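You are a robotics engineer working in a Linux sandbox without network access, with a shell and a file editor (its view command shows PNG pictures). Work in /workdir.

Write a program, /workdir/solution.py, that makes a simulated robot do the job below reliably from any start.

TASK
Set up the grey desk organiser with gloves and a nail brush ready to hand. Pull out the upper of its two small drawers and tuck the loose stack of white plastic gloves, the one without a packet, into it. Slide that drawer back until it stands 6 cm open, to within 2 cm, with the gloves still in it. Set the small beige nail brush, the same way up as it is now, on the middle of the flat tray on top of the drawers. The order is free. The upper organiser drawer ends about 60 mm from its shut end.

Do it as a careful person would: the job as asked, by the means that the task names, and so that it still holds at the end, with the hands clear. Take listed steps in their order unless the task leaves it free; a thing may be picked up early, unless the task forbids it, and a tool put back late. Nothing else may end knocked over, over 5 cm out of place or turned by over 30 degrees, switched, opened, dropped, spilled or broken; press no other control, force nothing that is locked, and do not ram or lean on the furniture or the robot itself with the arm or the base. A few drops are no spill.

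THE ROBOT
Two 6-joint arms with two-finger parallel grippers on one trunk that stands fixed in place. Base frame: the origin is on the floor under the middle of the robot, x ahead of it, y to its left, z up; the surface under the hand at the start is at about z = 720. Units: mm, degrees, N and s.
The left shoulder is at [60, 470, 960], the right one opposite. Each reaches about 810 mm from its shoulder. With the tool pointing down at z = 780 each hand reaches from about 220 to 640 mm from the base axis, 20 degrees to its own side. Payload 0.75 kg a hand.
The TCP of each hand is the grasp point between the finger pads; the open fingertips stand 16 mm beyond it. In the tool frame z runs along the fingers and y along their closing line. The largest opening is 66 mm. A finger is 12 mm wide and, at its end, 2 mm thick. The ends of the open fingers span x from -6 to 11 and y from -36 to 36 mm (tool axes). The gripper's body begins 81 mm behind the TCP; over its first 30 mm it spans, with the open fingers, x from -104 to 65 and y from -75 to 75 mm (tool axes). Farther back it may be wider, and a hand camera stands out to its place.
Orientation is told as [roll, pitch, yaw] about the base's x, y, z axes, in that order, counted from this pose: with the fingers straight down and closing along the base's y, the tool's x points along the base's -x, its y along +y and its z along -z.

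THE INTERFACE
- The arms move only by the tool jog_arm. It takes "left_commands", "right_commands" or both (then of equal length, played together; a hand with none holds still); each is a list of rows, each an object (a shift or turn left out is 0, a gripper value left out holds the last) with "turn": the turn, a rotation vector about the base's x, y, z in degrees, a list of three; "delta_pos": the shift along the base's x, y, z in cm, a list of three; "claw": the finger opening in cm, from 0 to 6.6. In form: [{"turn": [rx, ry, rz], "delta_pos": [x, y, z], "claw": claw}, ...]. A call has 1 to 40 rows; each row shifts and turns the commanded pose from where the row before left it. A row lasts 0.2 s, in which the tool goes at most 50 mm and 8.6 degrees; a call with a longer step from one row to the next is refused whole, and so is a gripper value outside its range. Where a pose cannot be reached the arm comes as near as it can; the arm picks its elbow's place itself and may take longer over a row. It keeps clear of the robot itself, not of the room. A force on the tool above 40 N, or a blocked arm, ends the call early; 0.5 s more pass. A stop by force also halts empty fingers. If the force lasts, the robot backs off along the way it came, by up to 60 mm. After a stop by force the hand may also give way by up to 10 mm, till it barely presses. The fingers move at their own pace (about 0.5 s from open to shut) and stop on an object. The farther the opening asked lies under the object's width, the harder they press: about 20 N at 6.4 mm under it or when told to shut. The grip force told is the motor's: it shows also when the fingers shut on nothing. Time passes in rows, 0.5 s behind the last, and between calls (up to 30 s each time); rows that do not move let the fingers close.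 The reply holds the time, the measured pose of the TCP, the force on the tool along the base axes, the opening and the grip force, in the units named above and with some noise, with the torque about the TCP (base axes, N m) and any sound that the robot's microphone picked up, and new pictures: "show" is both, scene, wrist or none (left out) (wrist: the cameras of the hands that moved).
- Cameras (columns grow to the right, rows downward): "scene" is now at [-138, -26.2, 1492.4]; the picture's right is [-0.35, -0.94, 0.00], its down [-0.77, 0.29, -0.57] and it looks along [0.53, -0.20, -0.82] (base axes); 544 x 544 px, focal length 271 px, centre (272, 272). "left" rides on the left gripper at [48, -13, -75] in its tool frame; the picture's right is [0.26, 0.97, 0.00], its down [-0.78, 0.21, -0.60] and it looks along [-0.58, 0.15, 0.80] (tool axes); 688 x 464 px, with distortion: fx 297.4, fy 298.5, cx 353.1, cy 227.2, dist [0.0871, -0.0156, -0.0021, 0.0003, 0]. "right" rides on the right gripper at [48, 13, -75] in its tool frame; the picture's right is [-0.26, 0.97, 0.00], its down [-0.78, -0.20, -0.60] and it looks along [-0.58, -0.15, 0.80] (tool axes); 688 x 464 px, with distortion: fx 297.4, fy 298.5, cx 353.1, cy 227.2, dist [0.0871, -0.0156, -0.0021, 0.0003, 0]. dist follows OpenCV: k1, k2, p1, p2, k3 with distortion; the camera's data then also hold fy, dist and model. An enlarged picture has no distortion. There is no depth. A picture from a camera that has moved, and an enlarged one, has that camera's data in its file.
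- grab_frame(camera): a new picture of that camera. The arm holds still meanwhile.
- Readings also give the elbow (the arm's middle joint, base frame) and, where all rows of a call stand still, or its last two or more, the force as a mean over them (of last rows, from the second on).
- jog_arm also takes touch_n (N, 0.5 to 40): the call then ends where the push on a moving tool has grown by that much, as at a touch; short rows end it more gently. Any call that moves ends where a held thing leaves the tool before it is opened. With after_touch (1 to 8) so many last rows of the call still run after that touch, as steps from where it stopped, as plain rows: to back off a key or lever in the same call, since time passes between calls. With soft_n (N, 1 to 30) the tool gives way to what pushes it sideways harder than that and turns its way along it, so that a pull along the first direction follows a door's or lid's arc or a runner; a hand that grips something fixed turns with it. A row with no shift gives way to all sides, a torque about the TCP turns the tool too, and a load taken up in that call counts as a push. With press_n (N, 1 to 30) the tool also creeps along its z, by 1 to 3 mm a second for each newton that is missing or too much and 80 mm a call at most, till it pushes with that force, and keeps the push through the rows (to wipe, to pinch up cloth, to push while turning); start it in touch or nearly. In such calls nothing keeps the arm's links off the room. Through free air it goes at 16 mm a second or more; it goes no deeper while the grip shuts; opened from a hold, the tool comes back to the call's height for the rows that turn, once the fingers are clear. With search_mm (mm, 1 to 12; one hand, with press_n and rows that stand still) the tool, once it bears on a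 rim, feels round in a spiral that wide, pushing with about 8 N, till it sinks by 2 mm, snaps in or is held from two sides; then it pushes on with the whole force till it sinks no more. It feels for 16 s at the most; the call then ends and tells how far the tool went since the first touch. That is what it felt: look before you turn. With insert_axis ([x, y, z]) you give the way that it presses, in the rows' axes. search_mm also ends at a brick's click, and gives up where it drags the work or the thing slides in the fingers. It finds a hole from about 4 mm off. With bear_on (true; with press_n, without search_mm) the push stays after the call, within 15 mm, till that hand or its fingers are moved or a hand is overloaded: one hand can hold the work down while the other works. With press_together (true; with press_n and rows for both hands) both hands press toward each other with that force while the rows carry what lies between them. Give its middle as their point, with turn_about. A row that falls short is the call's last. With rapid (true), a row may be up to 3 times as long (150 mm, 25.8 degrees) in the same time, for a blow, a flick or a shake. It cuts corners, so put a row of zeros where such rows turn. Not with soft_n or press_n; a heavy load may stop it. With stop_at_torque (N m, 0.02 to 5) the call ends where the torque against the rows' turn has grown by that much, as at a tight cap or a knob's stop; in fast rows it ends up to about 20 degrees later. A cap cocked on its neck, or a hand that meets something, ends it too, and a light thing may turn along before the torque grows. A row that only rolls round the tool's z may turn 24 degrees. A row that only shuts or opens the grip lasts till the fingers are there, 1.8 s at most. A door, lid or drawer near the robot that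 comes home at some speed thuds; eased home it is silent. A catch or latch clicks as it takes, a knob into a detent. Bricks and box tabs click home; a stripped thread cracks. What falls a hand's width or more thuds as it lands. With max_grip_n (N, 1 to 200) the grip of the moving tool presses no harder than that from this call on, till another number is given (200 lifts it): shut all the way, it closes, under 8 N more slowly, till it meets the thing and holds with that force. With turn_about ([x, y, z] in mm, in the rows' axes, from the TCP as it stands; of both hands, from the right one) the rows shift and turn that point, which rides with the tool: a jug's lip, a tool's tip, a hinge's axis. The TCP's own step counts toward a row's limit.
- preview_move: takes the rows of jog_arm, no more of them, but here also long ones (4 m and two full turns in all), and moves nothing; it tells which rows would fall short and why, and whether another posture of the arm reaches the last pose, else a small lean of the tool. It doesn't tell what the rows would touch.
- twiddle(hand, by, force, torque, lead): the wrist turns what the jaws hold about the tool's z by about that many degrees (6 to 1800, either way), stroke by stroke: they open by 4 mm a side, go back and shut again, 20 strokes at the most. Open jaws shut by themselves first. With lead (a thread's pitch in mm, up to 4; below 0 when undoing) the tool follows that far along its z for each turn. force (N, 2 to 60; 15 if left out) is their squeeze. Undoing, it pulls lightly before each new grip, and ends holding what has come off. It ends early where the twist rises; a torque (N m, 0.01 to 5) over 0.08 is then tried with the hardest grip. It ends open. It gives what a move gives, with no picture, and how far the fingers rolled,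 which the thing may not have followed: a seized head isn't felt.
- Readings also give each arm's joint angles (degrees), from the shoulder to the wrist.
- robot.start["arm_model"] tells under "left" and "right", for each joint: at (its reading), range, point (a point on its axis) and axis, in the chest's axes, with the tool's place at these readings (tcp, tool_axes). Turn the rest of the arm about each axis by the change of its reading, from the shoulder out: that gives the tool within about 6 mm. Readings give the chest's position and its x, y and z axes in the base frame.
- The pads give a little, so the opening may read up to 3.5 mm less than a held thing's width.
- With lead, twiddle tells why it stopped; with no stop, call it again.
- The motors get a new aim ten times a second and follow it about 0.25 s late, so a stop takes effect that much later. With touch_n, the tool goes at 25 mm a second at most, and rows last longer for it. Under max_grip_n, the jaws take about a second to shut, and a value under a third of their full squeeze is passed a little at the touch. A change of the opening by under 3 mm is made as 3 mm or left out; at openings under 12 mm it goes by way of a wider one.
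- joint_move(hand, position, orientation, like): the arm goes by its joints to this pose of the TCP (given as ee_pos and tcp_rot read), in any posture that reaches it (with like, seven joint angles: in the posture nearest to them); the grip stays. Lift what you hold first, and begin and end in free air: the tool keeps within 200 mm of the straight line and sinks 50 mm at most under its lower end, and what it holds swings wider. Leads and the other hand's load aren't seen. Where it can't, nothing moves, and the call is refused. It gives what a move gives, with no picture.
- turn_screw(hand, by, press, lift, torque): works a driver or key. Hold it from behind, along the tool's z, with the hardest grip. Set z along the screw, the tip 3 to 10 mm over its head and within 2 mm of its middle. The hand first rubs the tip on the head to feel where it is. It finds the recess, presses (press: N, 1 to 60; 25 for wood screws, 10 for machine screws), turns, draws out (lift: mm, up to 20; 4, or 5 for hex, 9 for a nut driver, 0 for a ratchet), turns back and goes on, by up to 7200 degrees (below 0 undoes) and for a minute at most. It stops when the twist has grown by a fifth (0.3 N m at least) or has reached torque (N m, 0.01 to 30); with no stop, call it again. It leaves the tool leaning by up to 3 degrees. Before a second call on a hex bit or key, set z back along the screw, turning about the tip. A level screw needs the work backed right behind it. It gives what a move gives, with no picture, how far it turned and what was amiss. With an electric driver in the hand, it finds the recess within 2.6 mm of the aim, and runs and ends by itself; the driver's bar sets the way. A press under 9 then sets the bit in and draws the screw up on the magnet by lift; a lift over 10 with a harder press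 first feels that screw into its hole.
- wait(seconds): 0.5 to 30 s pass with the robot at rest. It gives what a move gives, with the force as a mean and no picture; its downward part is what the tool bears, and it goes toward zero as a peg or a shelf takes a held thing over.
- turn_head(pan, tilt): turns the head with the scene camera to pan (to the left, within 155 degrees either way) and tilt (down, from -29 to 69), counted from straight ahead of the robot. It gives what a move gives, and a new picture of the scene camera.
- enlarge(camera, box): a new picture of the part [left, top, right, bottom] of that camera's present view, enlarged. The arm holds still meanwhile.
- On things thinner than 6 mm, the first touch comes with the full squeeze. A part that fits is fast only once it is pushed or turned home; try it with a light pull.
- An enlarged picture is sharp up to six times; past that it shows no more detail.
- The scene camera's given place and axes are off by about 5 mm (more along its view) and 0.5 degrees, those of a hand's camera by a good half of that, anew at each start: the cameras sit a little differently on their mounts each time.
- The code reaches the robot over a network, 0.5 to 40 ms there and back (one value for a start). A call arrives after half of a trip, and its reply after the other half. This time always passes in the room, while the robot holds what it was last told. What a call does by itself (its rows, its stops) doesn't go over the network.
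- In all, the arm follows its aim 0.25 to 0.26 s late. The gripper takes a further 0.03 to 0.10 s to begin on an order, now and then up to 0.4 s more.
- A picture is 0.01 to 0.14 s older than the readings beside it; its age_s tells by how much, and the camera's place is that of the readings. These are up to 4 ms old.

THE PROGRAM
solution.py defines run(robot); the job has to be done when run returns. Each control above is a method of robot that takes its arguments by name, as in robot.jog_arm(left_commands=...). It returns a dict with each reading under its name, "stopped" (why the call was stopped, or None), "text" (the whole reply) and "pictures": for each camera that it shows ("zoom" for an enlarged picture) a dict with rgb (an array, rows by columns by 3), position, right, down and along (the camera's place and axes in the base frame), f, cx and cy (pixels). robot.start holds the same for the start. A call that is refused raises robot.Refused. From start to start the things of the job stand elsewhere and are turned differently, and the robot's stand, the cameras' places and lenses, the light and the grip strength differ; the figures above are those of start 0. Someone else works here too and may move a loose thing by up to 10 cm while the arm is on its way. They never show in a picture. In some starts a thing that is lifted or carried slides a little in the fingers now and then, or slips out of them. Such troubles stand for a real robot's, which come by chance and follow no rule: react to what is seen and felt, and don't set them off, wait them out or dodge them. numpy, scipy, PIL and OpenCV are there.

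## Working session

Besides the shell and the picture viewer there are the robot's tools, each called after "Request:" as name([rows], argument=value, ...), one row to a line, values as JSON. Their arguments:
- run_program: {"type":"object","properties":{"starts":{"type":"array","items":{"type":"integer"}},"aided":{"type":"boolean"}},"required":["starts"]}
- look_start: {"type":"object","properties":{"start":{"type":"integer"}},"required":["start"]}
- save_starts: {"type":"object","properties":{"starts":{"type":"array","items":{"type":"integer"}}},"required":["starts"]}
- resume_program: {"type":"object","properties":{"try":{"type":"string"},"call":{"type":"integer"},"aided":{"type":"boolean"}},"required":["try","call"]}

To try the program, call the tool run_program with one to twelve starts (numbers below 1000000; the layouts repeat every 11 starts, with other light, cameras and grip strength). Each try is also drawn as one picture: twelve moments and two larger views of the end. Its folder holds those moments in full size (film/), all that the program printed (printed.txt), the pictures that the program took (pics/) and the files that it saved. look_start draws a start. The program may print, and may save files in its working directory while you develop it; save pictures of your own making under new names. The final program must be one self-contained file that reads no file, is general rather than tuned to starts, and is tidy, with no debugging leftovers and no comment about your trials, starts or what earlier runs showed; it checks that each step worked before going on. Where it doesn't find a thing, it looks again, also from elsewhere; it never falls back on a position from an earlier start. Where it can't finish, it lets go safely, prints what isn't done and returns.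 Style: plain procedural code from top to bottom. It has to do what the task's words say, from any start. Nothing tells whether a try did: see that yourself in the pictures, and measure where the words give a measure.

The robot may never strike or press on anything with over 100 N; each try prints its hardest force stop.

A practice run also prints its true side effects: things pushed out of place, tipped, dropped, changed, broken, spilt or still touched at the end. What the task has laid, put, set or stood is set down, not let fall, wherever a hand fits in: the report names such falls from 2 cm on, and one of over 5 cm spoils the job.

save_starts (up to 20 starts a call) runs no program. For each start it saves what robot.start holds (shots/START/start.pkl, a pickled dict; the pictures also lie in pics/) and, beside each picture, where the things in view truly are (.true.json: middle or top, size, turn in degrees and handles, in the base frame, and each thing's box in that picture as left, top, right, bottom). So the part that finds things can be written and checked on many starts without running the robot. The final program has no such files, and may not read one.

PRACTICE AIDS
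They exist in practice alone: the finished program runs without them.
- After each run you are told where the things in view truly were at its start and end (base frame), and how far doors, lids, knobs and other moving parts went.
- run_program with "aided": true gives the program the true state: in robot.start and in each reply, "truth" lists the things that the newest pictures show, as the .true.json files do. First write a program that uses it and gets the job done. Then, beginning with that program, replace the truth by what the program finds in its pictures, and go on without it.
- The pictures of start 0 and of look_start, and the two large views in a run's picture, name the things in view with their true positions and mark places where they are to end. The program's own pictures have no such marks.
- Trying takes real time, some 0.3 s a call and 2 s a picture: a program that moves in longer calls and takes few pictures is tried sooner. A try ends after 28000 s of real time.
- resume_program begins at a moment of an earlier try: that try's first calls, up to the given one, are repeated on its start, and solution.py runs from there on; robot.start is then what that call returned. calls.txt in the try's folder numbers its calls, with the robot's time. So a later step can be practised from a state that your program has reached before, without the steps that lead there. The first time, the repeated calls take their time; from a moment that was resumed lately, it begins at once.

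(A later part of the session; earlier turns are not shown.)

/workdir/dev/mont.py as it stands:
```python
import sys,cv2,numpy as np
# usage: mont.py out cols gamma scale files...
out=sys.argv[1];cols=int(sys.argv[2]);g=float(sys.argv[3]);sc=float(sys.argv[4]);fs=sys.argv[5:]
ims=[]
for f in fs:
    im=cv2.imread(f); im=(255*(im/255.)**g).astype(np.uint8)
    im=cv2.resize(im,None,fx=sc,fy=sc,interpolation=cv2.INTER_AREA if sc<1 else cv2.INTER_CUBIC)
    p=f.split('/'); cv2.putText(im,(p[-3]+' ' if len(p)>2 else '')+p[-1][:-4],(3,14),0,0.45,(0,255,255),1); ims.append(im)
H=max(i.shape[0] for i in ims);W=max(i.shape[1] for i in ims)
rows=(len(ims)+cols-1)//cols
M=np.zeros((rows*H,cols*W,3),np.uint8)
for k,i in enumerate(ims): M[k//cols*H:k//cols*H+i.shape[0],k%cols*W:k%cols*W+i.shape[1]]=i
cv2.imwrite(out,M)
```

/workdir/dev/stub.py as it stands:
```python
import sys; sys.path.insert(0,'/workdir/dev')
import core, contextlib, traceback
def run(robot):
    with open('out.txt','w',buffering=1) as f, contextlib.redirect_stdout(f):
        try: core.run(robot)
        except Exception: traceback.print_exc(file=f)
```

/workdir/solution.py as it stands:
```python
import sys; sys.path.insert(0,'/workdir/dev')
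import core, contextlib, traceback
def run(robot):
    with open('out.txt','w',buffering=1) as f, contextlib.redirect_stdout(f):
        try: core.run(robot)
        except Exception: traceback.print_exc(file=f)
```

```bash
cd /workdir; cat src/g_drawer.py src/h_gloves.py src/i_run.py; cp dev/stub.py solution.py
```

```text
# ---------------------------------------------------------------- moving the drawer

WIDE_OPEN, GOAL_OPENING, FIRST_PULL = 141., 60., 50.


def tip_at(box, u, v, w, R, touching=True):
    """The pose with the fingertips at a place in the organiser's frame, and the axes R in that frame."""
    return at(box, u, v, w) - box["axes"] @ R @ FINGERTIP, box["axes"] @ R, touching


def lip_poses(box, opening, R, deeper):
    """In front of the drawer's lip, on it, pulled out, and clear of it again."""
    u = -opening - 5 * abs(R[0, 0]) + deeper
    return [tip_at(box, u + back, 0, LIP_HEIGHT, R) for back in (-50, 0, -FIRST_PULL, -FIRST_PULL - 22)]


def plan_lip(arms, world):
    room, choices = work_room(world), []
    for arm in arms.values():
        for heading in range(-40, 41, 10):
            for lean in (76, 82, 88):
                for roll in (90, -90):
                    R = tool_axes(heading, lean, roll)
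                    poses = lip_poses(world["box"], world["opening"], R, 0)
                    cost, q = plan(arm, room, [raised(poses[0], 45)] + poses, 16)
                    askance = abs(bearing(R @ arm["lens_axes"][:, 2]))
                    choices.append((cost + (heading / 25) ** 2 + ((88 - lean) / 7) ** 2 + (askance / 35) ** 2 + unfamiliar(arm), arm, q, R))
    return cheapest(choices, "pinch the drawer's lip")


def pull_by_lip(arms, world):
    """Pinch the thin lip at the drawer's top and draw it out far enough for the fingers to get in behind its front."""
    cost, arm, q, R = prepared(arms, world, lambda: plan_lip(arms, world))
    debug("lip plan", cost, arm["hand"], R[:, 2])
    poses = lip_poses(world["box"], world["opening"], R, 0)
    grip(arm, OPEN)
    travel(arm, world, q)
    reach(arm, *poses[0][:2], within=3)
    box = organiser_from_hand(arm, world)
    grip(arm, 16)
    poses = lip_poses(box, world["opening"], R, world["missed_lips"])
    world["missed_lips"] += 1
    arm["way_out"] = (16, *poses[0][:2])
    reach(arm, poses[1][0] - 16 * box["axes"][:, 0], poses[1][1], 10, within=1)
    glide(arm, poses[1][0] - 2 * box["axes"][:, 0], poses[1][1], 3)
    grip(arm, 7)
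    glide(arm, poses[1][0] + box["axes"][:, 0], poses[1][1], 1)
    grip(arm, 0)
    debug_truth(arm, "lip")
    if arm["width"] < .7:
        raise Setback("the fingers missed the drawer's lip")
    arm["way_out"] = (16, *poses[3][:2])
    glide(arm, *poses[2][:2], 5)
    debug_truth(arm, "pulled")
    leave(arm, world)
    world["opening"] += FIRST_PULL
    glide(arm, *raised(poses[3], 50)[:2])


def unfamiliar(arm):
    return 0. if arm["sightings"] else 1.


def slide_poses(box, opening, goal, R):
    """Shut fingers over the drawer's front, beside it, at the goal and clear again: inside to pull, outside to push."""
    way = np.sign(opening - goal)
    edges = np.array([(x + t * dx, s * (2 + t * 11), -29 * t) for t in np.linspace(0, 1, 15) for x, dx in ((-5, -6), (5, 6)) for s in (1, -1)]) @ R.T
    stand_off = (way * edges[edges[:, 2] < 13, 0]).max() + (LIP_DEPTH if way > 0 else 2)
    start, end = -opening - way * (stand_off + 12), -goal - way * stand_off
    return [tip_at(box, u, 0, w, R) for u, w in ((start, 150), (start, 88), (end, 88), (end - way * 6, 88), (end - way * 6, 150))]


def plan_stroke(arms, world, poses_for):
    room, choices = work_room(world), []
    for arm in arms.values():
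        for lean in (0, 12, 24):
            for heading in range(-90, 91, 30) if lean else [0]:
                for roll in range(0, 360, 45):
                    poses = poses_for(tool_axes(heading, lean, roll))
                    cost, q = plan(arm, room, poses, 0)
                    choices.append((cost + (lean / 18) ** 2 + unfamiliar(arm), arm, q, poses))
    return cheapest(choices, "reach the drawer")


def stroke(arms, world, poses_for):
    """Dip the shut fingers at the drawer, draw them along and lift them, through the five poses for some tool axes."""
    cost, arm, q, (over, beside, end, clear, above) = prepared(arms, world, lambda: plan_stroke(arms, world, poses_for))
    debug("stroke plan", cost, arm["hand"], over[1][:, 2], over[1][:, 0])
    grip(arm, 0)
    travel(arm, world, q)
    reach(arm, *over[:2], within=3)
    check_organiser(arms, arm, world)
    arm["way_out"] = (0, *over[:2])
    reach(arm, *beside[:2], 10, within=2, tries=2)
    arm["way_out"] = (0, *above[:2])
    glide(arm, *end[:2], 5)
    debug_truth(arm, "slid")
    glide(arm, *clear[:2], 5)
    leave(arm, world)


def move_drawer(arms, world, goal):
    """The next step in bringing the drawer to this opening."""
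    box, opening = world["box"], world["opening"]
    if opening < 32:
        pull_by_lip(arms, world)
    else:
        world["opening"] = max(opening, goal)
        stroke(arms, world, lambda R: slide_poses(box, opening, goal, R))


# ---------------------------------------------------------------- moving the gloves
# The stack lies folded in half. Pinched from above along its length, both halves rise into a ridge along the tool's x.

TOWARD_FOLD, PRESS = 14., 10.


def pinch_pose(point, R):
    return point - R @ FINGERTIP, R, True


def pinch_point(gloves):
    return gloves["place"] if gloves["fold"] is None else gloves["place"] + TOWARD_FOLD * rot_z(gloves["fold"])[:, 0]


def hang(gloves):
    """How far the pinched gloves may hang down."""
    return np.clip(np.linalg.norm(gloves["outline"] - pinch_point(gloves)[:2], axis=1).max() - 5, 95, 150)


def plan_pinch(arm, room, point, R, then):
    pinch = pinch_pose(point - 4 * UP, R)
    return plan(arm, room, [looking_at(arm, point, R, 240), raised(pinch, 44), pinch] + then, OPEN)


def tuck_poses(world, R, depth):
    return [tip_at(world["box"], -world["opening"] / 2, 0, w, R) for w in (DRAWER_RIM + depth - 3, DRAWER_FLOOR + 15)]


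def plan_tuck(arm, world, lean, roll, depth):
    """The best axes, in the organiser's frame, for lowering the ridge into the drawer lengthwise."""
    room, choices = obstacles(dict(world, opening=0.)), []
    for flip in (0, 180):
        for turn in (0, -10, 10, -20, 20):
            for tip in (0, -10, 10, -20, 20):
                R = rot_z(flip + turn) @ rot_x(tip) @ tool_axes(0, lean, roll)
                cost, q = plan(arm, room, tuck_poses(world, R, depth), 30)
                choices.append((cost + (turn / 15) ** 2 + (tip / 15) ** 2, q, R))
    return min(choices, key=lambda choice: choice[0])


def holds(arms, world):
    """The ways in which an arm can hold the gloves for the drawer: (cost, arm, lean, roll)."""
    found = [(plan_tuck(arm, world, lean, roll, hang(world["gloves"]))[0] + (lean / 22) ** 2 + unfamiliar(arm), arm, lean, roll)
             for arm in arms.values() for lean in (0, 12, 24, 36) for roll in ((0, 180) if lean else (0,))]
    return [hold for hold in found if np.isfinite(hold[0])]


def ridge_bearings(gloves):
    """The bearings, with their cost, along which the ridge may be raised."""
    best = gloves["yaw"] + 90 * gloves["unfolded"] if gloves["fold"] is None else gloves["fold"] + 90
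    return [((turn / 12) ** 2, best + side + turn) for side in (0, 180) for turn in (0, -12, 12, -24, 24)]


def pinches(world, gloves, ways):
    """Every way to pinch the gloves for the drawer: (cost, arm, joint angles, axes, lean, roll)."""
    room, point = obstacles(world), pinch_point(gloves)
    for cost, arm, lean, roll in ways:
        for extra, heading in ridge_bearings(gloves):
            R = tool_axes(heading, lean, roll)
            more, q = plan_pinch(arm, room, point, R, [raised(pinch_pose(point, R), 120)])
            yield cost + extra + more, arm, q, R, lean, roll


def best_pinch(arms, world):
    return min(pinches(world, world["gloves"], holds(arms, world)), key=lambda choice: choice[0], default=(np.inf,))


def gloves_from_hand(arm, world):
    """A closer look at the gloves, which should be about where they were."""
    gloves = gloves_in(hand_view(arm), world, 8)
    debug("gloves from hand", gloves and (gloves["place"], gloves["area"], gloves["fold"], gloves["edged"]), world["gloves"]["place"])
    if not gloves or np.linalg.norm(gloves["place"] - world["gloves"]["place"]) > 35:
        raise Setback("the gloves are not where they were")
    return dict(gloves, fold=world["gloves"]["fold"])


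def check_gloves(arm, gloves):
    """Make sure, from just above them, that the gloves still fill their outline."""
    view = hand_view(arm)
    drawn = np.zeros(view["grey"].shape, np.uint8)
    fill_in_front(drawn, view, np.c_[gloves["outline"], np.full(len(gloves["outline"]), TABLE + 3)])
    white = view["grey"][(drawn > 0) & ~view["hidden"] & ~plate_mask(view)] > gloves["threshold"]
    debug("gloves fill", white.size, white.mean(), gloves["filled"])
    if white.size and white.mean() < .8 * gloves["filled"]:
        raise Setback("the gloves have been moved")


def press_down(arm, p, R):
    """Lower the fingertips onto the table, where they are at the pose p, R, till they press."""
    glide(arm, p + 22 * UP, R, 10)
    glide(arm, p + 13 * UP, R, 3)
    free = arm["force"][2]
    glide(arm, p + 3 * UP, R, 3)
    for _ in range(9):
        debug("press", (true_pose(arm)[0] + R @ FINGERTIP)[2], arm["force"][2] - free)
        if arm["force"][2] - free > PRESS:
            return
        arm["aim"] = arm["aim"][0] - 2 * UP, arm["aim"][1]
        send(arm, [{"delta_pos": [0, 0, -.2]}])
    raise Setback("the fingers did not reach the table")


def pinch_gloves(arm, gloves, point, R):
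    p = pinch_pose(point, R)[0]
    reach(arm, p + 45 * UP, R, within=2.5)
    check_gloves(arm, gloves)
    arm["way_out"] = (OPEN, p + 50 * UP, R)
    press_down(arm, p, R)
    grip(arm, 0)
    debug_truth(arm, "pinched")
    if arm["width"] < 2:
        raise Setback("the fingers missed the gloves")
    return p


def plan_drag(arms, world):
    """A pinch and a shift that bring the gloves to a bare spot from which they can be taken."""
    gloves, room, wide = world["gloves"], obstacles(world), dict(world, opening=WIDE_OPEN)
    front = gloves["outline"][gloves["outline"][:, 0].argmax()]
    middle = np.r_[min(gloves["place"][0], front[0] - 75), gloves["place"][1:]]
    ways, spots = sorted(holds(arms, wide), key=lambda way: way[0])[:5], []
    for spot in sorted(bare_spots(world, 80, gloves["outline"]), key=lambda spot: np.linalg.norm(spot - middle)):
        if len(spots) < 4 and any(pinch[0] < 5 for pinch in pinches(wide, dict(gloves, place=spot + 3 * UP), ways)):
            spots.append(spot)
    choices = []
    for share in (0, .3, .5, .65):
        point = pinch_point(gloves) + share * np.r_[front - pinch_point(gloves)[:2], 0]
        for arm in arms.values():
            for lean in (0, 15, 30, 45):
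                for heading in range(0, 360, 15):
                    for roll in (0, 180) if lean else (0,):
                        R = tool_axes(heading, lean, roll)
                        askew = 0 if gloves["fold"] is None else wrap(heading - gloves["fold"] - 90, 180)
                        if np.isfinite(plan_pinch(arm, room, point, R, [])[0]):
                            for spot in spots:
                                shift = (spot - middle) * [1, 1, 0]
                                cost, q = plan_pinch(arm, room, point, R, [pinch_pose(point + shift + h * UP, R) for h in (-4, 60)])
                                cost += (lean / 30) ** 2 + (share / .4) ** 2 + (askew / 40) ** 2 + np.linalg.norm(shift) / 100
                                choices.append((cost, arm, q, R, point, shift))
        if min([np.inf] + [choice[0] for choice in choices]) < 4:
            break
    return cheapest(choices, "get at the gloves")


def drag_gloves(arms, world):
    """Draw gloves that lie under the mounting plate, or too far off, along the table and spread them again."""
    cost, arm, q, R, point, shift = prepared(arms, world, lambda: plan_drag(arms, world))
    debug("drag plan", cost, arm["hand"], point, R[:, 2], R[:, 1], shift)
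    grip(arm, OPEN)
    travel(arm, world, q)
    p = pinch_gloves(arm, gloves_from_hand(arm, world), point, R)
    arm["way_out"] = (OPEN, p + shift + 60 * UP, R)
    glide(arm, p + 12 * UP, R, 5)
    glide(arm, p + shift + 12 * UP, R, 12)
    glide(arm, p + shift + UP, R, 4)
    debug_truth(arm, "dragged")
    leave(arm, world)


def tuck_gloves(arms, world):
    cost, arm, q, R, lean, roll = prepared(arms, world, lambda: cheapest([best_pinch(arms, world)], "pinch the gloves"))
    debug("tuck plan", cost, arm["hand"], lean, roll, R[:, 2], R[:, 1])
    depth = hang(world["gloves"])
    grip(arm, OPEN)
    travel(arm, world, q)
    gloves = gloves_from_hand(arm, world)
    p = pinch_gloves(arm, gloves, pinch_point(gloves), R)
    world["empty"] = dict(view=world["close"], box=world["box"], opening=world["opening"])
    lift(arm, p + 12 * UP, R, 108, OPEN, depth)
    cost, q, R = cheapest([plan_tuck(arm, world, lean, roll, depth)], "reach into the drawer")
    over, inside = tuck_poses(world, R, depth)
    travel(arm, world, q)
    reach(arm, *over[:2], within=3)
    debug_truth(arm, "over")
    if arm["width"] < 1:
        raise Setback("the gloves slipped out")
    check_organiser(arms, arm, world)
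    arm["way_out"] = (30, *over[:2])
    glide(arm, *inside[:2], 8)
    debug_truth(arm, "inside")
    leave(arm, world)


def poke_poses(box, opening, stray, R):
    """Down into the drawer beside the part that hangs out, and away from it."""
    low, high = np.array([24 - opening, -25]), np.array([-24, 25])
    start = np.clip(stray, low, high)
    end = np.clip(start + 50 * unit(start - stray + 1e-6), low, high)
    return [tip_at(box, *spot, w, R) for spot, w in ((start, 170), (start, 74), (end, 74), (end, 90), (end, 170))]


def move_gloves(robot, arms, world):
    """The next step with the gloves: within reach, then the drawer wide open, then in, then their loose ends in."""
    if not world["tucked"]:
        gloves = world["gloves"] = world["gloves"] or search(robot, arms, world, gloves_from_head, gloves_in)
        if not gloves:
            raise Setback("the gloves are not in sight")
        half_hidden = gloves["area"] < 13000 and gloves["outline"][:, 0].min() < PLATE_EDGE + 70
        if half_hidden or best_pinch(arms, dict(world, opening=max(world["opening"], WIDE_OPEN)))[0] > 12:
            return drag_gloves(arms, world)
    if world["opening"] < WIDE_OPEN - 9:
        move_drawer(arms, world, WIDE_OPEN)
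    elif not world["tucked"]:
        tuck_gloves(arms, world)
    else:
        world["pokes"] += 1
        stroke(arms, world, lambda R: poke_poses(world["box"], world["opening"], world["stray"], R))


# ---------------------------------------------------------------- the job

def survey(robot, arms, world):
    """Take the hands out of the way and see how things stand."""
    for arm in arms.values():
        leave(arm, world)
        park(arm, world)
    find_organiser(robot, world)
    world["brush"] = brush_from_head(robot, world, world["scene"])
    world["gloves"] = gloves_from_head(robot, world, world["scene"])
    if world["empty"]:
        filled, world["stray"] = gloves_at_drawer(world)
        world["tucked"] = filled and not (world["gloves"] and world["gloves"]["area"] > 9000)
    world["fresh"] = True
    debug_world(robot, world)


def brush_is_set(world):
    return bool(world["brush"]) and np.linalg.norm(in_box(world["box"], world["brush"]["place"]) - TRAY_MIDDLE) < 10


def gloves_are_in(world):
    return world["tucked"] and (world["stray"] is None or world["pokes"] >= 5)


def drawer_is_set(world):
    return abs(world["opening"] - GOAL_OPENING) < 8


def set_drawer(robot, arms, world):
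    move_drawer(arms, world, GOAL_OPENING)


def work(robot, arms, world, is_done, step, tries):
    """Look, and take the next step, till this part of the job is seen to be done."""
    for left in range(tries, -1, -1):
        try:
            if not world["fresh"]:
                survey(robot, arms, world)
            if is_done(world) or not left:
                return
            world["fresh"] = False
            step(robot, arms, world)
        except (Setback, robot.Refused) as setback:
            print("Setback:", setback)
            for arm in arms.values():
                if arm["goal"] is not None and arm["goal"] is not PARK:
                    arm["failed"].append(arm["goal"])


def run(robot):
    arms = {hand: new_arm(robot, hand) for hand in HANDS}
    world = dict(fresh=False, scene=dict(pan=0), box=None, opening=0., missed_lips=0, brush=None,
                 gloves=None, empty=None, tucked=False, stray=None, pokes=0)
    parts = ((brush_is_set, move_brush, 7, "the brush is not on the middle of the tray"),
             (gloves_are_in, move_gloves, 14, "the gloves are not in the upper drawer"),
             (drawer_is_set, set_drawer, 5, "the upper drawer does not stand 6 cm open"))
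    for _ in range(2):
        for is_done, step, tries, _ in parts:
            work(robot, arms, world, is_done, step, tries)
    undone = [fault for is_done, _, _, fault in parts if not (world["fresh"] and is_done(world))]
    if world["tucked"] and world["stray"] is not None:
        undone.append("a part of the gloves hangs out of the drawer")
    print("Not done: " + "; ".join(undone) + "." if undone else "Done.")
```

Request:
run_program(starts=[57,55,56], aided=true)

```text
start 57: the program ran to its end; ended at 185 s after 139 calls; force stops 0; side effects: none; picture: runs/033_start57/film.png
truly, at the start (base frame, mm): upper organiser drawer middle [595.0, -122.0, 789.0], slid to 0.0 (shut 0.0, open 145.0); loose stack of plastic gloves middle [329.0, -293.0, 723.0], its own corners [[272.0, -226.0, 722.0], [269.0, -359.0, 723.0], [409.0, -349.0, 723.0], [389.0, -218.0, 722.0]], 100% lying open; nail brush middle [327.0, -42.0, 737.0], turned 59.0 degrees; top tray of the organiser top [600.0, -122.0, 826.0], turned -90.0 degrees; desk organiser middle [600.0, -210.0, 776.0], turned -90.0 degrees; lower organiser drawer middle [595.0, -122.0, 739.0], slid to 0.0 (shut 0.0, open 145.0)
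truly, at the end (base frame, mm): upper organiser drawer middle [451.0, -121.0, 789.0], slid to 145.0 (shut 0.0, open 145.0); loose stack of plastic gloves middle [441.0, -108.0, 795.0], its own corners [[496.0, -121.0, 782.0], [456.0, -75.0, 835.0], [369.0, -99.0, 782.0], [387.0, -98.0, 791.0]], 63% lying open; upper drawer top [452.0, -121.0, 778.0], turned -90.0 degrees; nail brush middle [597.0, -119.0, 843.0], turned -1.0 degrees; top tray of the organiser top [601.0, -121.0, 826.0], turned -90.0 degrees
truly, parts that move: upper organiser drawer slides from 0 (shut) to 145 (open) mm: 0 at the start, 0 to 145 on the way, 145 at the end; lower organiser drawer slides from 0 (shut) to 145 (open) mm: 0 at the start, 0 to 0 on the way, 0 at the end

start 55: the program ran to its end; ended at 276 s after 186 calls; force stops 0; side effects: none; picture: runs/033_start55/film.png
truly, at the start (base frame, mm): upper organiser drawer middle [545.0, -163.0, 789.0], slid to 0.0 (shut 0.0, open 145.0); loose stack of plastic gloves middle [279.0, -293.0, 723.0], its own corners [[222.0, -226.0, 722.0], [219.0, -359.0, 723.0], [359.0, -349.0, 723.0], [339.0, -218.0, 722.0]], 100% lying open; nail brush middle [415.0, 83.0, 737.0], turned 172.0 degrees; top tray of the organiser top [550.0, -163.0, 826.0], turned -90.0 degrees; lower organiser drawer middle [545.0, -163.0, 739.0], slid to 0.0 (shut 0.0, open 145.0); desk organiser middle [550.0, -251.0, 776.0], turned -90.0 degrees
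truly, at the end (base frame, mm): upper organiser drawer middle [405.0, -163.0, 789.0], slid to 141.7 (shut 0.0, open 145.0); loose stack of plastic gloves middle [391.0, -172.0, 791.0], its own corners [[447.0, -127.0, 782.0], [449.0, -138.0, 788.0], [322.0, -155.0, 809.0], [330.0, -132.0, 782.0]], 71% lying open; upper drawer top [406.0, -163.0, 778.0], turned -90.0 degrees; nail brush middle [550.0, -163.0, 843.0], turned 0.0 degrees; top tray of the organiser top [552.0, -163.0, 826.0], turned -90.0 degrees
truly, parts that move: upper organiser drawer slides from 0 (shut) to 145 (open) mm: 0 at the start, 0 to 141.7 on the way, 141.7 at the end; lower organiser drawer slides from 0 (shut) to 145 (open) mm: 0 at the start, 0 to 0.2 on the way, 0.2 at the end

start 56: the program ran to its end; ended at 261 s after 199 calls; force stops 0; side effects: none; picture: runs/033_start56/film.png
truly, at the start (base frame, mm): upper organiser drawer middle [642.0, 138.0, 789.0], slid to 0.0 (shut 0.0, open 145.0); loose stack of plastic gloves middle [329.0, -143.0, 723.0], its own corners [[272.0, -76.0, 722.0], [270.0, -209.0, 723.0], [409.0, -199.0, 723.0], [389.0, -68.0, 722.0]], 100% lying open; nail brush middle [365.0, 195.0, 737.0], turned -160.0 degrees; top tray of the organiser top [647.0, 138.0, 826.0], turned -90.0 degrees; packet of large gloves middle [511.0, 542.0, 723.0], its own corners [[397.0, 450.0, 721.0], [513.0, 455.0, 720.0], [513.0, 630.0, 720.0], [399.0, 634.0, 726.0]], 75% lying open; desk organiser middle [647.0, 50.0, 776.0], turned -90.0 degrees; lower organiser drawer middle [642.0, 138.0, 739.0], slid to 0.0 (shut 0.0, open 145.0)
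truly, at the end (base frame, mm): upper organiser drawer middle [499.0, 138.0, 789.0], slid to 145.0 (shut 0.0, open 145.0); loose stack of plastic gloves middle [479.0, 134.0, 789.0], its own corners [[433.0, 183.0, 782.0], [416.0, 94.0, 799.0], [555.0, 94.0, 795.0], [541.0, 182.0, 782.0]], 84% lying open; upper drawer top [500.0, 138.0, 778.0], turned -90.0 degrees; nail brush middle [652.0, 140.0, 843.0], turned -13.0 degrees; top tray of the organiser top [649.0, 137.0, 826.0], turned -90.0 degrees
truly, parts that move: upper organiser drawer slides from 0 (shut) to 145 (open) mm: 0 at the start, 0 to 145 on the way, 145 at the end; lower organiser drawer slides from 0 (shut) to 145 (open) mm: 0 at the start, 0 to 0.5 on the way, 0.5 at the end
```

```bash
cd /workdir; cut -c1-260 runs/033_start57/out.txt
```

```text
WORLD [496.2,-122.7,720.] 0.04 op 4.00 brush ([-181.2,80.4,0.] 58.40 0.97) gloves ([325.3,-292.6,723.] 19025.39 -88.36) False
    t 15.6 upper(0.00) nail ([327,-42,737] 59.00 0) loose([329,-293,723] 726.00 [272,-226,722,269,-359,723,409,-349,723,389,-218,722])
fit 1 0.76 [-7.9,-0.3,0.3] [-2.7,0.2,1.8]
calibrated right [0.31] [0.2,0.1,0.1,-1.7,1.2,-1.2] [-6.9,3.2,-0.3] [0.94,0.18,-0.41]
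fit 2 0.85 [-2.2,1.5,1.8] [0.28,-0.98,-0.52]
calibrated right [0.41,0.4] [0.5,-0.1,-0.1,-2.3,1.6,-0.2] [-6.3,3.6,-1.7] [0.99,0.17,-0.46]
fit 3 0.81 [-2.5,-1.8,-1.3] [0.44,-0.64,0.29]
calibrated right [0.42,0.38,1.] [0.9,-0.1,-0.1,-2.4,1.5,0.] [-5.,0.6,-2.9] [1.2,0.,-0.7]
fit 4 0.80 [-1.8,1.4,-1.] [-0.17,-0.08,0.]
calibrated right [0.32,0.32,0.83,0.51] [0.8,-0.1,-0.,-2.6,1.5,0.1] [-5.8,1.4,-3.1] [1.3,-0.,-0.7]
fit 5 0.75 [-2.2,1.7,-2.2] [0.12,-0.63,-0.12]
calibrated right [0.4,0.4,1.1,0.3,1.1] [0.8,-0.2,-0.,-2.7,1.5,0.2] [-6.,1.5,-3.8] [1.5,-0.,-0.7]
brush plan 4.77 right [0.,0.,25.] [0.74,0.,-0.67] {place:[588.2,-122.7,826.] yaw:0.04 cost:0.00}
brush from hand {place:[315.1,-47.,720.] yaw:60.56 overlap:0.91} {place:[315.,-42.4,720.] yaw:58.40 overlap:0.97}
brush from hand {place:[314.1,-48.6,720.] yaw:59.61 overlap:0.95} {place:[315.1,-47.,720.] yaw:60.56 overlap:0.91}
gripped tip [316.1,-37.3,736.7] w 35.00 F [-4.8,-4.5,8.] q [51.,38.,117.,-37.,-28.,21.]
    T desk ([600,-210,776] -90.00) upper(0.00) nail ([325,-43,737] 75.00 0) loose([329,-293,723] 726.00 [272,-226,722,269,-359,723,409,-349,723,389,-218,722])
swing refused [50.6,16.2,119.4,-57.6,-21.1,42.5] [40.8,29.9,70.1,-45.4,40.1,70.4]
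organiser share 67 0.97
organiser share 240 0.90
in hand [3.4,6.9,-1.5,-0.6] 0.97
down tip [594.4,-120.4,847.6] w 35.00 F [1.2,0.6,5.5] q [41.,44.,73.,-53.,36.,80.]
    T desk ([600,-210,776] -90.00) upper(0.00) nail ([598,-120,845] 0.00 2) loose([329,-293,723] 726.00 [272,-226,722,269,-359,723,409,-349,723,389,-218,722])
WORLD [497.5,-122.7,720.] 0.11 op 2.00 brush ([88.,3.4,106.] -0.28 0.94) gloves ([325.3,-292.6,723.] 19027.72 -88.32) False
    t 79.1 upper(0.00) nail ([596,-119,843] 0.00 0) loose([329,-293,723] 726.00 [272,-226,722,269,-359,723,409,-349,723,389,-218,722])
lip plan 1.62 right [0.94,0.34,-0.03]
fit 6 0.78 [1.5,0.1,2.4] [0.18,0.14,0.18]
lip tip [492.9,-123.3,818.4] w 1.90 F [-8.1,-6.7,7.2] q [47.,49.,113.,-147.,70.,-99.]
    T desk ([601,-210,776] -90.00) upper(-0.00) nail ([597,-119,843] -1.00 0) loose([329,-293,723] 726.00 [272,-226,722,269,-359,723,409,-349,723,389,-218,722])
pulled tip [442.4,-123.8,818.2] w 1.70 F [6.8,6.9,-13.2] q [54.,47.,120.,-142.,76.,-97.]
    T desk ([601,-210,776] -90.00) upper(50.70) nail ([597,-119,843] -1.00 0) loose([329,-293,723] 726.00 [272,-226,722,269,-359,723,409,-349,723,389,-218,722])
WORLD [496.7,-122.6,720.] -0.02 op 50.00 brush ([89.7,3.5,106.] 179.58 0.93) gloves ([325.3,-292.6,723.] 19028.23 -88.30) False
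    t 116.1 upper(50.80) nail ([597,-119,843] -1.00 0) loose([329,-293,723] 726.00 [272,-226,722,269,-359,723,409,-349,723,389,-218,722])
stroke plan 1.03 right [0.,0.,-1.] [1.,-0.,0.]
organiser share 134 1.00
organiser share 157 1.00
slid tip [366.4,-123.1,807.8] w 0.00 F [14.5,13.6,-6.] q [47.,32.,91.,3.,56.,-132.]
    T desk ([601,-210,776] -90.00) upper(145.00) nail ([597,-119,843] -1.00 0) loose([329,-293,723] 726.00 [272,-226,722,269,-359,723,409,-349,723,389,-218,722])
WORLD [496.4,-122.2,720.] -0.01 op 145.00 brush ([89.4,1.,106.] 179.65 0.93) gloves ([325.3,-292.6,723.] 19047.56 -88.35) False
    t 141.3 upper(145.00) nail ([597,-119,843] 0.00 0) loose([329,-293,723] 726.00 [272,-226,722,269,-359,723,409,-349,723,389,-218,722])
tuck plan 0.22 right 0 0 [0.,0.,-1.] [-0.03,1.,0.]
gloves from hand ([323.7,-292.9,723.] 18601.56 -86.59 0.89) [325.3,-292.6,723.]
gloves fill 64096 0.97 0.95
press 725.84 -0.70
press 723.73 1.80
press 723.32 2.90
press 723.12 6.00
press 723.01 10.70
pinched tip [328.4,-304.5,722.5] w 9.70 F [-6.6,-5.,15.2] q [30.,25.,127.,3.,25.,28.]
    T desk ([601,-210,776] -90.00) upper(145.00) nail ([597,-119,843] 0.00 0) loose([333,-284,725] 738.00 [270,-228,722,281,-342,726,410,-326,722,382,-210,722])
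over tip [424.1,-122.6,914.5] w 6.30 F [-11.,-10.3,-0.1] q [43.,32.,68.,3.,79.,-137.]
    T desk ([601,-210,776] -90.00) upper(145.00) nail ([597,-119,843] 0.00 0) loose([435,-119,886] 934.00 [485,-125,817,442,-71,894,365,-118,892,386,-114,816])
organiser share 56 0.96
organiser share 133 0.98
inside tip [424.2,-121.1,797.1] w 6.30 F [-0.2,-1.4,7.8] q [43.,40.,78.,3.,61.,-137.]
    T desk ([601,-210,776] -90.00) upper(145.00) nail ([597,-119,843] 0.00 0) loose([442,-111,793] 828.00 [497,-123,783,437,-77,826,373,-109,782,390,-113,791])
Traceback (most recent call last):
  File "solution.py", line 5, in run
    try: core.run(robot)
         ~~~~~~~~^^^^^^^
  File "/workdir/src/i_run.py", line 62, in run
    work(robot, arms, world, is_done, step, tries)
    ~~~~^^^^^^^^^^^^^^^^^^^^^^^^^^^^^^^^^^^^^^^^^^
  File "/workdir/src/i_run.py", line 41, in work
    survey(robot, arms, world)
    ~~~~~~^^^^^^^^^^^^^^^^^^^^
  File "/workdir/src/i_run.py", line 14, in survey
    filled, world["stray"] = gloves_at_drawer(world)
                             ~~~~~~~~~~~~~~~~^^^^^^^
  File "/workdir/src/e_look.py", line 149, in gloves_at_drawer
    debug("at drawer", share, stats[1:, 4], stray)
    ~~~~~^^^^^^^^^^^^^^^^^^^^^^^^^^^^^^^^^^^^^^^^^
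  File "/workdir/dev/core.py", line 56, in debug
    def debug(*a): print(*[fmt(x) for x in a])
                           ~~~^^^
  File "/workdir/dev/core.py", line 53, in fmt
    if isinstance(x,np.ndarray): return np.array2string(x.ravel(),precision=2 if np.abs(x).max()<=1.01 else 1,separator=',').replace(' ','')
                                                                                 ~~~~~~~~~~~~~^^
ValueError: zero-size array to reduction operation maximum which has no identity
```

```bash
cd /workdir; sed -i 's/precision=2 if np.abs(x).max()<=1.01 else 1/precision=2 if x.size==0 or np.abs(x).max()<=1.01 else 1/' dev/core.py; grep -v "^fit\|^calibrated" runs/033_start55/out.txt | cut -c1-230 | tail -n 45; ls runs/033_start55 runs/033_start55/pics | head -80
```

```text
organiser share 161 1.00
slid tip [315.5,-160.9,808.2] w 0.00 F [9.1,8.5,-5.5] q [49.,22.,107.,1.,47.,50.]
    T desk ([551,-251,776] -90.00) upper(140.40) nail ([550,-163,843] 0.00 0) loose([279,-293,723] 726.00 [222,-226,722,219,-359,723,359,-349,723,339,-218,722])
WORLD [445.1,-163.,720.] -0.60 op 139.00 brush ([90.6,-0.,106.] -0.16 0.91) gloves ([279.8,-291.7,723.] 15575.83 -90.15) False
    t 232.6 upper(141.30) nail ([550,-163,843] 0.00 0) loose([279,-293,723] 726.00 [222,-226,722,219,-359,723,359,-349,723,339,-218,722])
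tuck plan 1.26 right 12 0 [-0.21,0.,-0.98] [-0.,-1.,0.]
gloves from hand ([270.,-287.4,723.] 19435.70 -86.27 0.95) [279.8,-291.7,723.]
gloves fill 63298 0.97 0.96
press 725.88 2.00
press 724.97 4.30
press 724.44 9.00
press 724.14 15.20
pinched tip [274.1,-299.7,724.1] w 9.80 F [-5.6,-5.9,19.7] q [32.,24.,131.,13.,32.,-158.]
    T desk ([551,-251,776] -90.00) upper(141.30) nail ([550,-163,843] 0.00 0) loose([283,-288,726] 739.00 [225,-241,722,231,-341,724,359,-329,722,333,-225,722])
over tip [374.9,-162.8,910.6] w 6.10 F [-9.9,-11.,-3.3] q [47.,15.,97.,-8.,58.,51.]
    T desk ([551,-251,776] -90.00) upper(141.30) nail ([550,-163,843] 0.00 0) loose([391,-169,887] 924.00 [443,-189,836,442,-136,889,315,-155,905,355,-167,820])
organiser share 65 0.99
organiser share 118 1.00
inside tip [375.9,-160.8,795.4] w 5.00 F [3.2,2.3,7.] q [47.,26.,105.,-12.,39.,57.]
    T desk ([551,-251,776] -90.00) upper(141.60) nail ([550,-163,843] 0.00 0) loose([392,-165,790] 811.00 [447,-118,782,447,-130,787,322,-156,811,330,-126,782])
Traceback (most recent call last):
  File "solution.py", line 5, in run
    try: core.run(robot)
         ~~~~~~~~^^^^^^^
  File "/workdir/src/i_run.py", line 62, in run
    work(robot, arms, world, is_done, step, tries)
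    ~~~~^^^^^^^^^^^^^^^^^^^^^^^^^^^^^^^^^^^^^^^^^^
  File "/workdir/src/i_run.py", line 41, in work
    survey(robot, arms, world)
    ~~~~~~^^^^^^^^^^^^^^^^^^^^
  File "/workdir/src/i_run.py", line 14, in survey
    filled, world["stray"] = gloves_at_drawer(world)
                             ~~~~~~~~~~~~~~~~^^^^^^^
  File "/workdir/src/e_look.py", line 149, in gloves_at_drawer
    debug("at drawer", share, stats[1:, 4], stray)
    ~~~~~^^^^^^^^^^^^^^^^^^^^^^^^^^^^^^^^^^^^^^^^^
  File "/workdir/dev/core.py", line 56, in debug
    def debug(*a): print(*[fmt(x) for x in a])
                           ~~~^^^
  File "/workdir/dev/core.py", line 53, in fmt
    if isinstance(x,np.ndarray): return np.array2string(x.ravel(),precision=2 if np.abs(x).max()<=1.01 else 1,separator=',').replace(' ','')
                                                                                 ~~~~~~~~~~~~~^^
ValueError: zero-size array to reduction operation maximum which has no identity
runs/033_start55:
calls.txt
film
film.png
fit01.png
fit02.png
fit03.png
fit04.png
fit05.png
fit06.png
fit07.png
fit08.png
fit09.png
fit10.png
fit11.png
out.txt
pics
printed.txt
solution.py

runs/033_start55/pics:
000_left.json
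000_left.png
000_right.json
000_right.png
000_scene.json
000_scene.png
008_scene.json
008_scene.png
009_zoom.json
009_zoom.png
010_zoom.json
010_zoom.png
012_zoom.json
012_zoom.png
019_left.json
019_left.png
024_left.json
024_left.png
028_left.json
028_left.png
034_left.json
034_left.png
039_left.json
039_left.png
044_left.json
044_left.png
047_left.json
047_left.png
052_left.json
052_left.png
056_zoom.json
056_zoom.png
058_left.json
058_left.png
062_left.json
062_left.png
068_scene.json
068_scene.png
069_zoom.json
069_zoom.png
070_zoom.json
070_zoom.png
071_zoom.json
071_zoom.png
077_right.json
077_right.png
081_right.json
081_right.png
084_right.json
084_right.png
088_right.json
088_right.png
091_right.json
091_right.png
097_right.json
097_right.png
100_right.json
100_right.png
106_right.json
```

```bash
cd /workdir; grep -v "^fit\|^calibrated" runs/033_start56/out.txt | cut -c1-230 | grep -v "^ *File\|~~"
```

```text
WORLD [554.1,141.6,720.] 0.12 op 1.00 brush ([-190.7,56.5,0.] 21.05 0.98) gloves ([336.1,-139.,723.] 18881.57 -87.74) False
    t 15.8 upper(0.00) nail ([365,195,737] -160.00 0) loose([329,-143,723] 726.00 [272,-76,722,270,-209,723,409,-199,723,389,-68,722])
brush plan 2.51 left [22.,-0.,25.] [-0.59,0.,-0.81] {place:[646.1,141.8,826.] yaw:168.12 cost:0.23}
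brush from hand {place:[365.5,198.9,720.] yaw:20.06 overlap:0.98} {place:[363.3,197.7,720.] yaw:21.05 overlap:0.98}
brush from hand {place:[365.2,199.4,720.] yaw:20.75 overlap:0.97} {place:[365.5,198.9,720.] yaw:20.06 overlap:0.98}
gripped tip [378.7,202.8,733.8] w 34.90 F [-15.,7.6,6.4] q [28.,52.,80.,24.,78.,38.]
    T desk ([647,50,776] -90.00) upper(0.00) nail ([366,195,737] -159.00 0) loose([329,-143,723] 726.00 [272,-76,722,270,-209,723,409,-199,723,389,-68,722])
organiser share 61 0.97
organiser share 282 1.02
in hand [-0.9,-1.2,-2.8,0.7] 0.98
down tip [637.,144.8,845.4] w 34.90 F [2.7,-3.9,7.5] q [34.,48.,62.,-24.,40.,-142.]
    T desk ([647,50,776] -90.00) upper(0.00) nail ([647,141,847] -12.00 6) loose([329,-143,723] 726.00 [272,-76,722,270,-209,723,409,-199,723,389,-68,722])
WORLD [554.7,141.8,720.] -0.21 op 1.00 brush ([95.6,2.6,106.] 167.27 0.94) gloves ([336.1,-139.,723.] 18876.81 -87.77) False
    t 82.0 upper(0.00) nail ([651,140,843] -12.00 0) loose([329,-143,723] 726.00 [272,-76,722,270,-209,723,409,-199,723,389,-68,722])
drag plan 1.19 right [336.7,-153.,723.] [0.,0.,-1.] [-0.,-1.,0.] [-6.1,119.,-0.]
gloves from hand ([333.6,-136.1,723.] 19755.41 -86.11 0.93) [336.1,-139.,723.]
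gloves fill 66209 0.94 0.96
press 727.56 0.00
press 726.87 2.50
press 726.49 5.50
press 726.40 7.90
press 726.32 12.50
pinched tip [341.1,-148.,726.2] w 7.60 F [-4.2,-5.4,15.2] q [49.,36.,103.,-2.,41.,-133.]
    T desk ([647,50,776] -90.00) upper(0.00) nail ([651,140,843] -12.00 0) loose([332,-140,726] 748.00 [276,-89,722,282,-193,725,406,-180,722,385,-77,722])
dragged tip [331.2,-31.5,726.4] w 7.20 F [-9.1,-14.6,9.4] q [59.,49.,76.,-2.,57.,-123.]
    T desk ([647,50,776] -90.00) upper(0.00) nail ([651,140,843] -12.00 0) loose([323,-23,726] 747.00 [269,31,722,272,-76,724,394,-69,722,380,37,722])
WORLD [555.2,141.5,720.] 0.34 op 2.00 brush ([95.,2.3,106.] 167.75 0.94) gloves ([330.4,-23.,723.] 18022.21 94.86) False
    t 147.1 upper(0.00) nail ([651,140,843] -12.00 0) loose([324,-27,725] 738.00 [270,40,722,264,-89,723,401,-82,724,386,42,722])
lip plan 0.77 left [0.98,-0.17,-0.03]
lip tip [554.3,140.2,820.2] w 1.80 F [-7.,4.9,5.] q [46.,53.,100.,-143.,68.,-104.]
    T desk ([649,49,776] -90.00) upper(-0.00) nail ([652,139,843] -13.00 0) loose([324,-27,725] 738.00 [270,40,722,264,-89,723,401,-82,724,386,42,722])
pulled tip [503.3,140.8,820.1] w 1.80 F [7.9,-8.1,-14.3] q [52.,50.,108.,-138.,74.,-101.]
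    T desk ([649,49,776] -90.00) upper(51.00) nail ([652,140,843] -13.00 0) loose([324,-27,725] 738.00 [270,40,722,264,-89,723,401,-82,724,386,42,722])
WORLD [555.3,141.4,720.] 0.03 op 50.00 brush ([97.1,2.5,106.] 168.64 0.94) gloves ([330.4,-23.,723.] 18022.45 94.80) False
    t 184.1 upper(51.20) nail ([652,140,843] -13.00 0) loose([324,-27,725] 738.00 [270,40,722,264,-89,723,401,-82,724,386,42,722])
stroke plan 1.60 left [0.18,-0.1,-0.98] [0.25,-0.96,0.15]
organiser share 147 0.99
organiser share 207 1.01
slid tip [430.5,142.4,810.] w 0.00 F [14.1,-11.5,-4.2] q [43.,31.,93.,-7.,46.,154.]
    T desk ([649,49,776] -90.00) upper(143.00) nail ([652,140,843] -13.00 0) loose([324,-27,725] 738.00 [270,40,722,264,-89,723,401,-82,724,386,42,722])
WORLD [555.2,140.9,720.] 0.18 op 142.00 brush ([97.2,2.9,106.] 168.54 0.94) gloves ([330.4,-23.,723.] 18022.45 94.91) False
    t 214.2 upper(143.90) nail ([652,140,843] -13.00 0) loose([324,-27,725] 738.00 [270,40,722,264,-89,723,401,-82,724,386,42,722])
tuck plan 0.76 left 12 0 [0.21,0.02,-0.98] [-0.09,1.,0.]
gloves from hand ([333.,-18.,723.] 17763.33 94.33 0.85) [330.4,-23.,723.]
gloves fill 52932 0.92 0.96
press 726.64 1.60
press 726.12 2.20
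press 725.87 3.80
press 725.67 5.60
press 725.78 8.40
press 725.78 9.30
press 725.80 10.50
pinched tip [337.6,-8.6,725.3] w 5.40 F [-5.2,13.5,12.7] q [64.,55.,65.,-17.,57.,80.]
    T desk ([649,49,776] -90.00) upper(143.90) nail ([652,140,843] -13.00 0) loose([330,-24,728] 748.00 [277,18,722,269,-65,741,407,-58,739,385,31,723])
over tip [483.9,141.6,913.] w 5.40 F [2.4,-1.,3.8] q [41.,34.,66.,-11.,73.,46.]
    T desk ([649,49,776] -90.00) upper(143.90) nail ([652,140,843] -13.00 0) loose([478,138,890] 934.00 [433,149,864,426,91,865,556,131,866,538,165,882])
organiser share 90 1.01
organiser share 184 0.96
inside tip [484.5,140.7,794.3] w 5.40 F [4.3,-3.1,5.7] q [41.,43.,75.,-13.,56.,50.]
    T desk ([649,49,776] -90.00) upper(145.00) nail ([652,140,843] -13.00 0) loose([477,132,790] 815.00 [433,153,781,417,94,798,554,95,789,531,182,782])
Traceback (most recent call last):
ValueError: zero-size array to reduction operation maximum which has no identity
```

View /workdir/runs/033_start57/film.png

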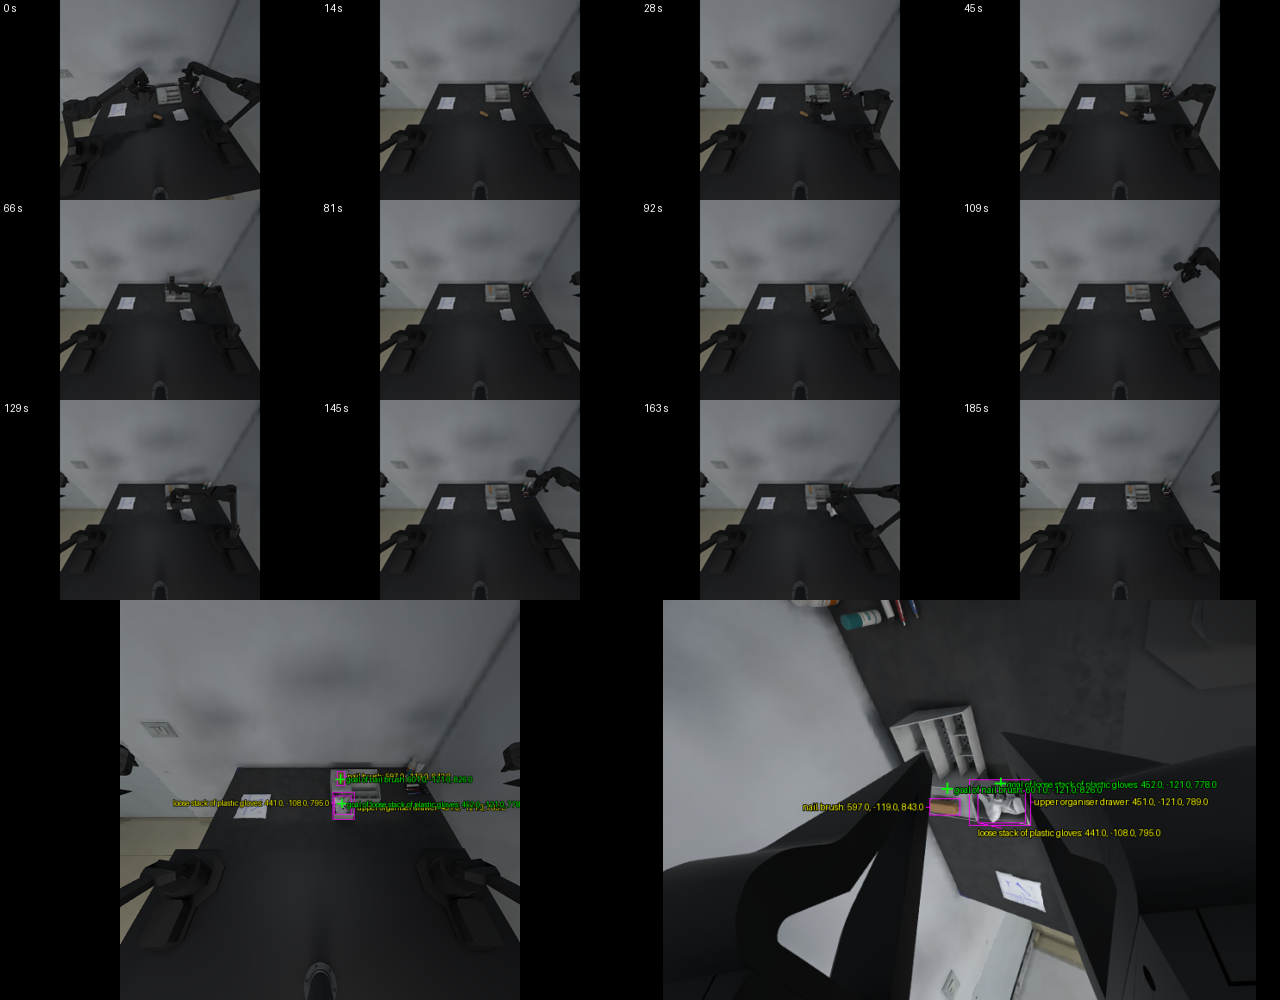

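```bash
cd /workdir; for s in 55 56 57; do ls runs/033_start$s/pics/*zoom.png | tail -n 3; done; python dev/mont.py /tmp/m.png 3 0.7 0.8 $(for s in 55 56 57; do ls runs/033_start$s/pics/*zoom.png | tail -n 2 | head -n 1; done) $(for s in 55 56 57; do ls runs/033_start$s/pics/*zoom.png | tail -n 3 | head -n 1; done)
```

```text
runs/033_start55/pics/201_zoom.png
runs/033_start55/pics/211_zoom.png
runs/033_start55/pics/212_zoom.png
runs/033_start56/pics/218_zoom.png
runs/033_start56/pics/227_zoom.png
runs/033_start56/pics/228_zoom.png
runs/033_start57/pics/153_zoom.png
runs/033_start57/pics/162_zoom.png
runs/033_start57/pics/163_zoom.png
```

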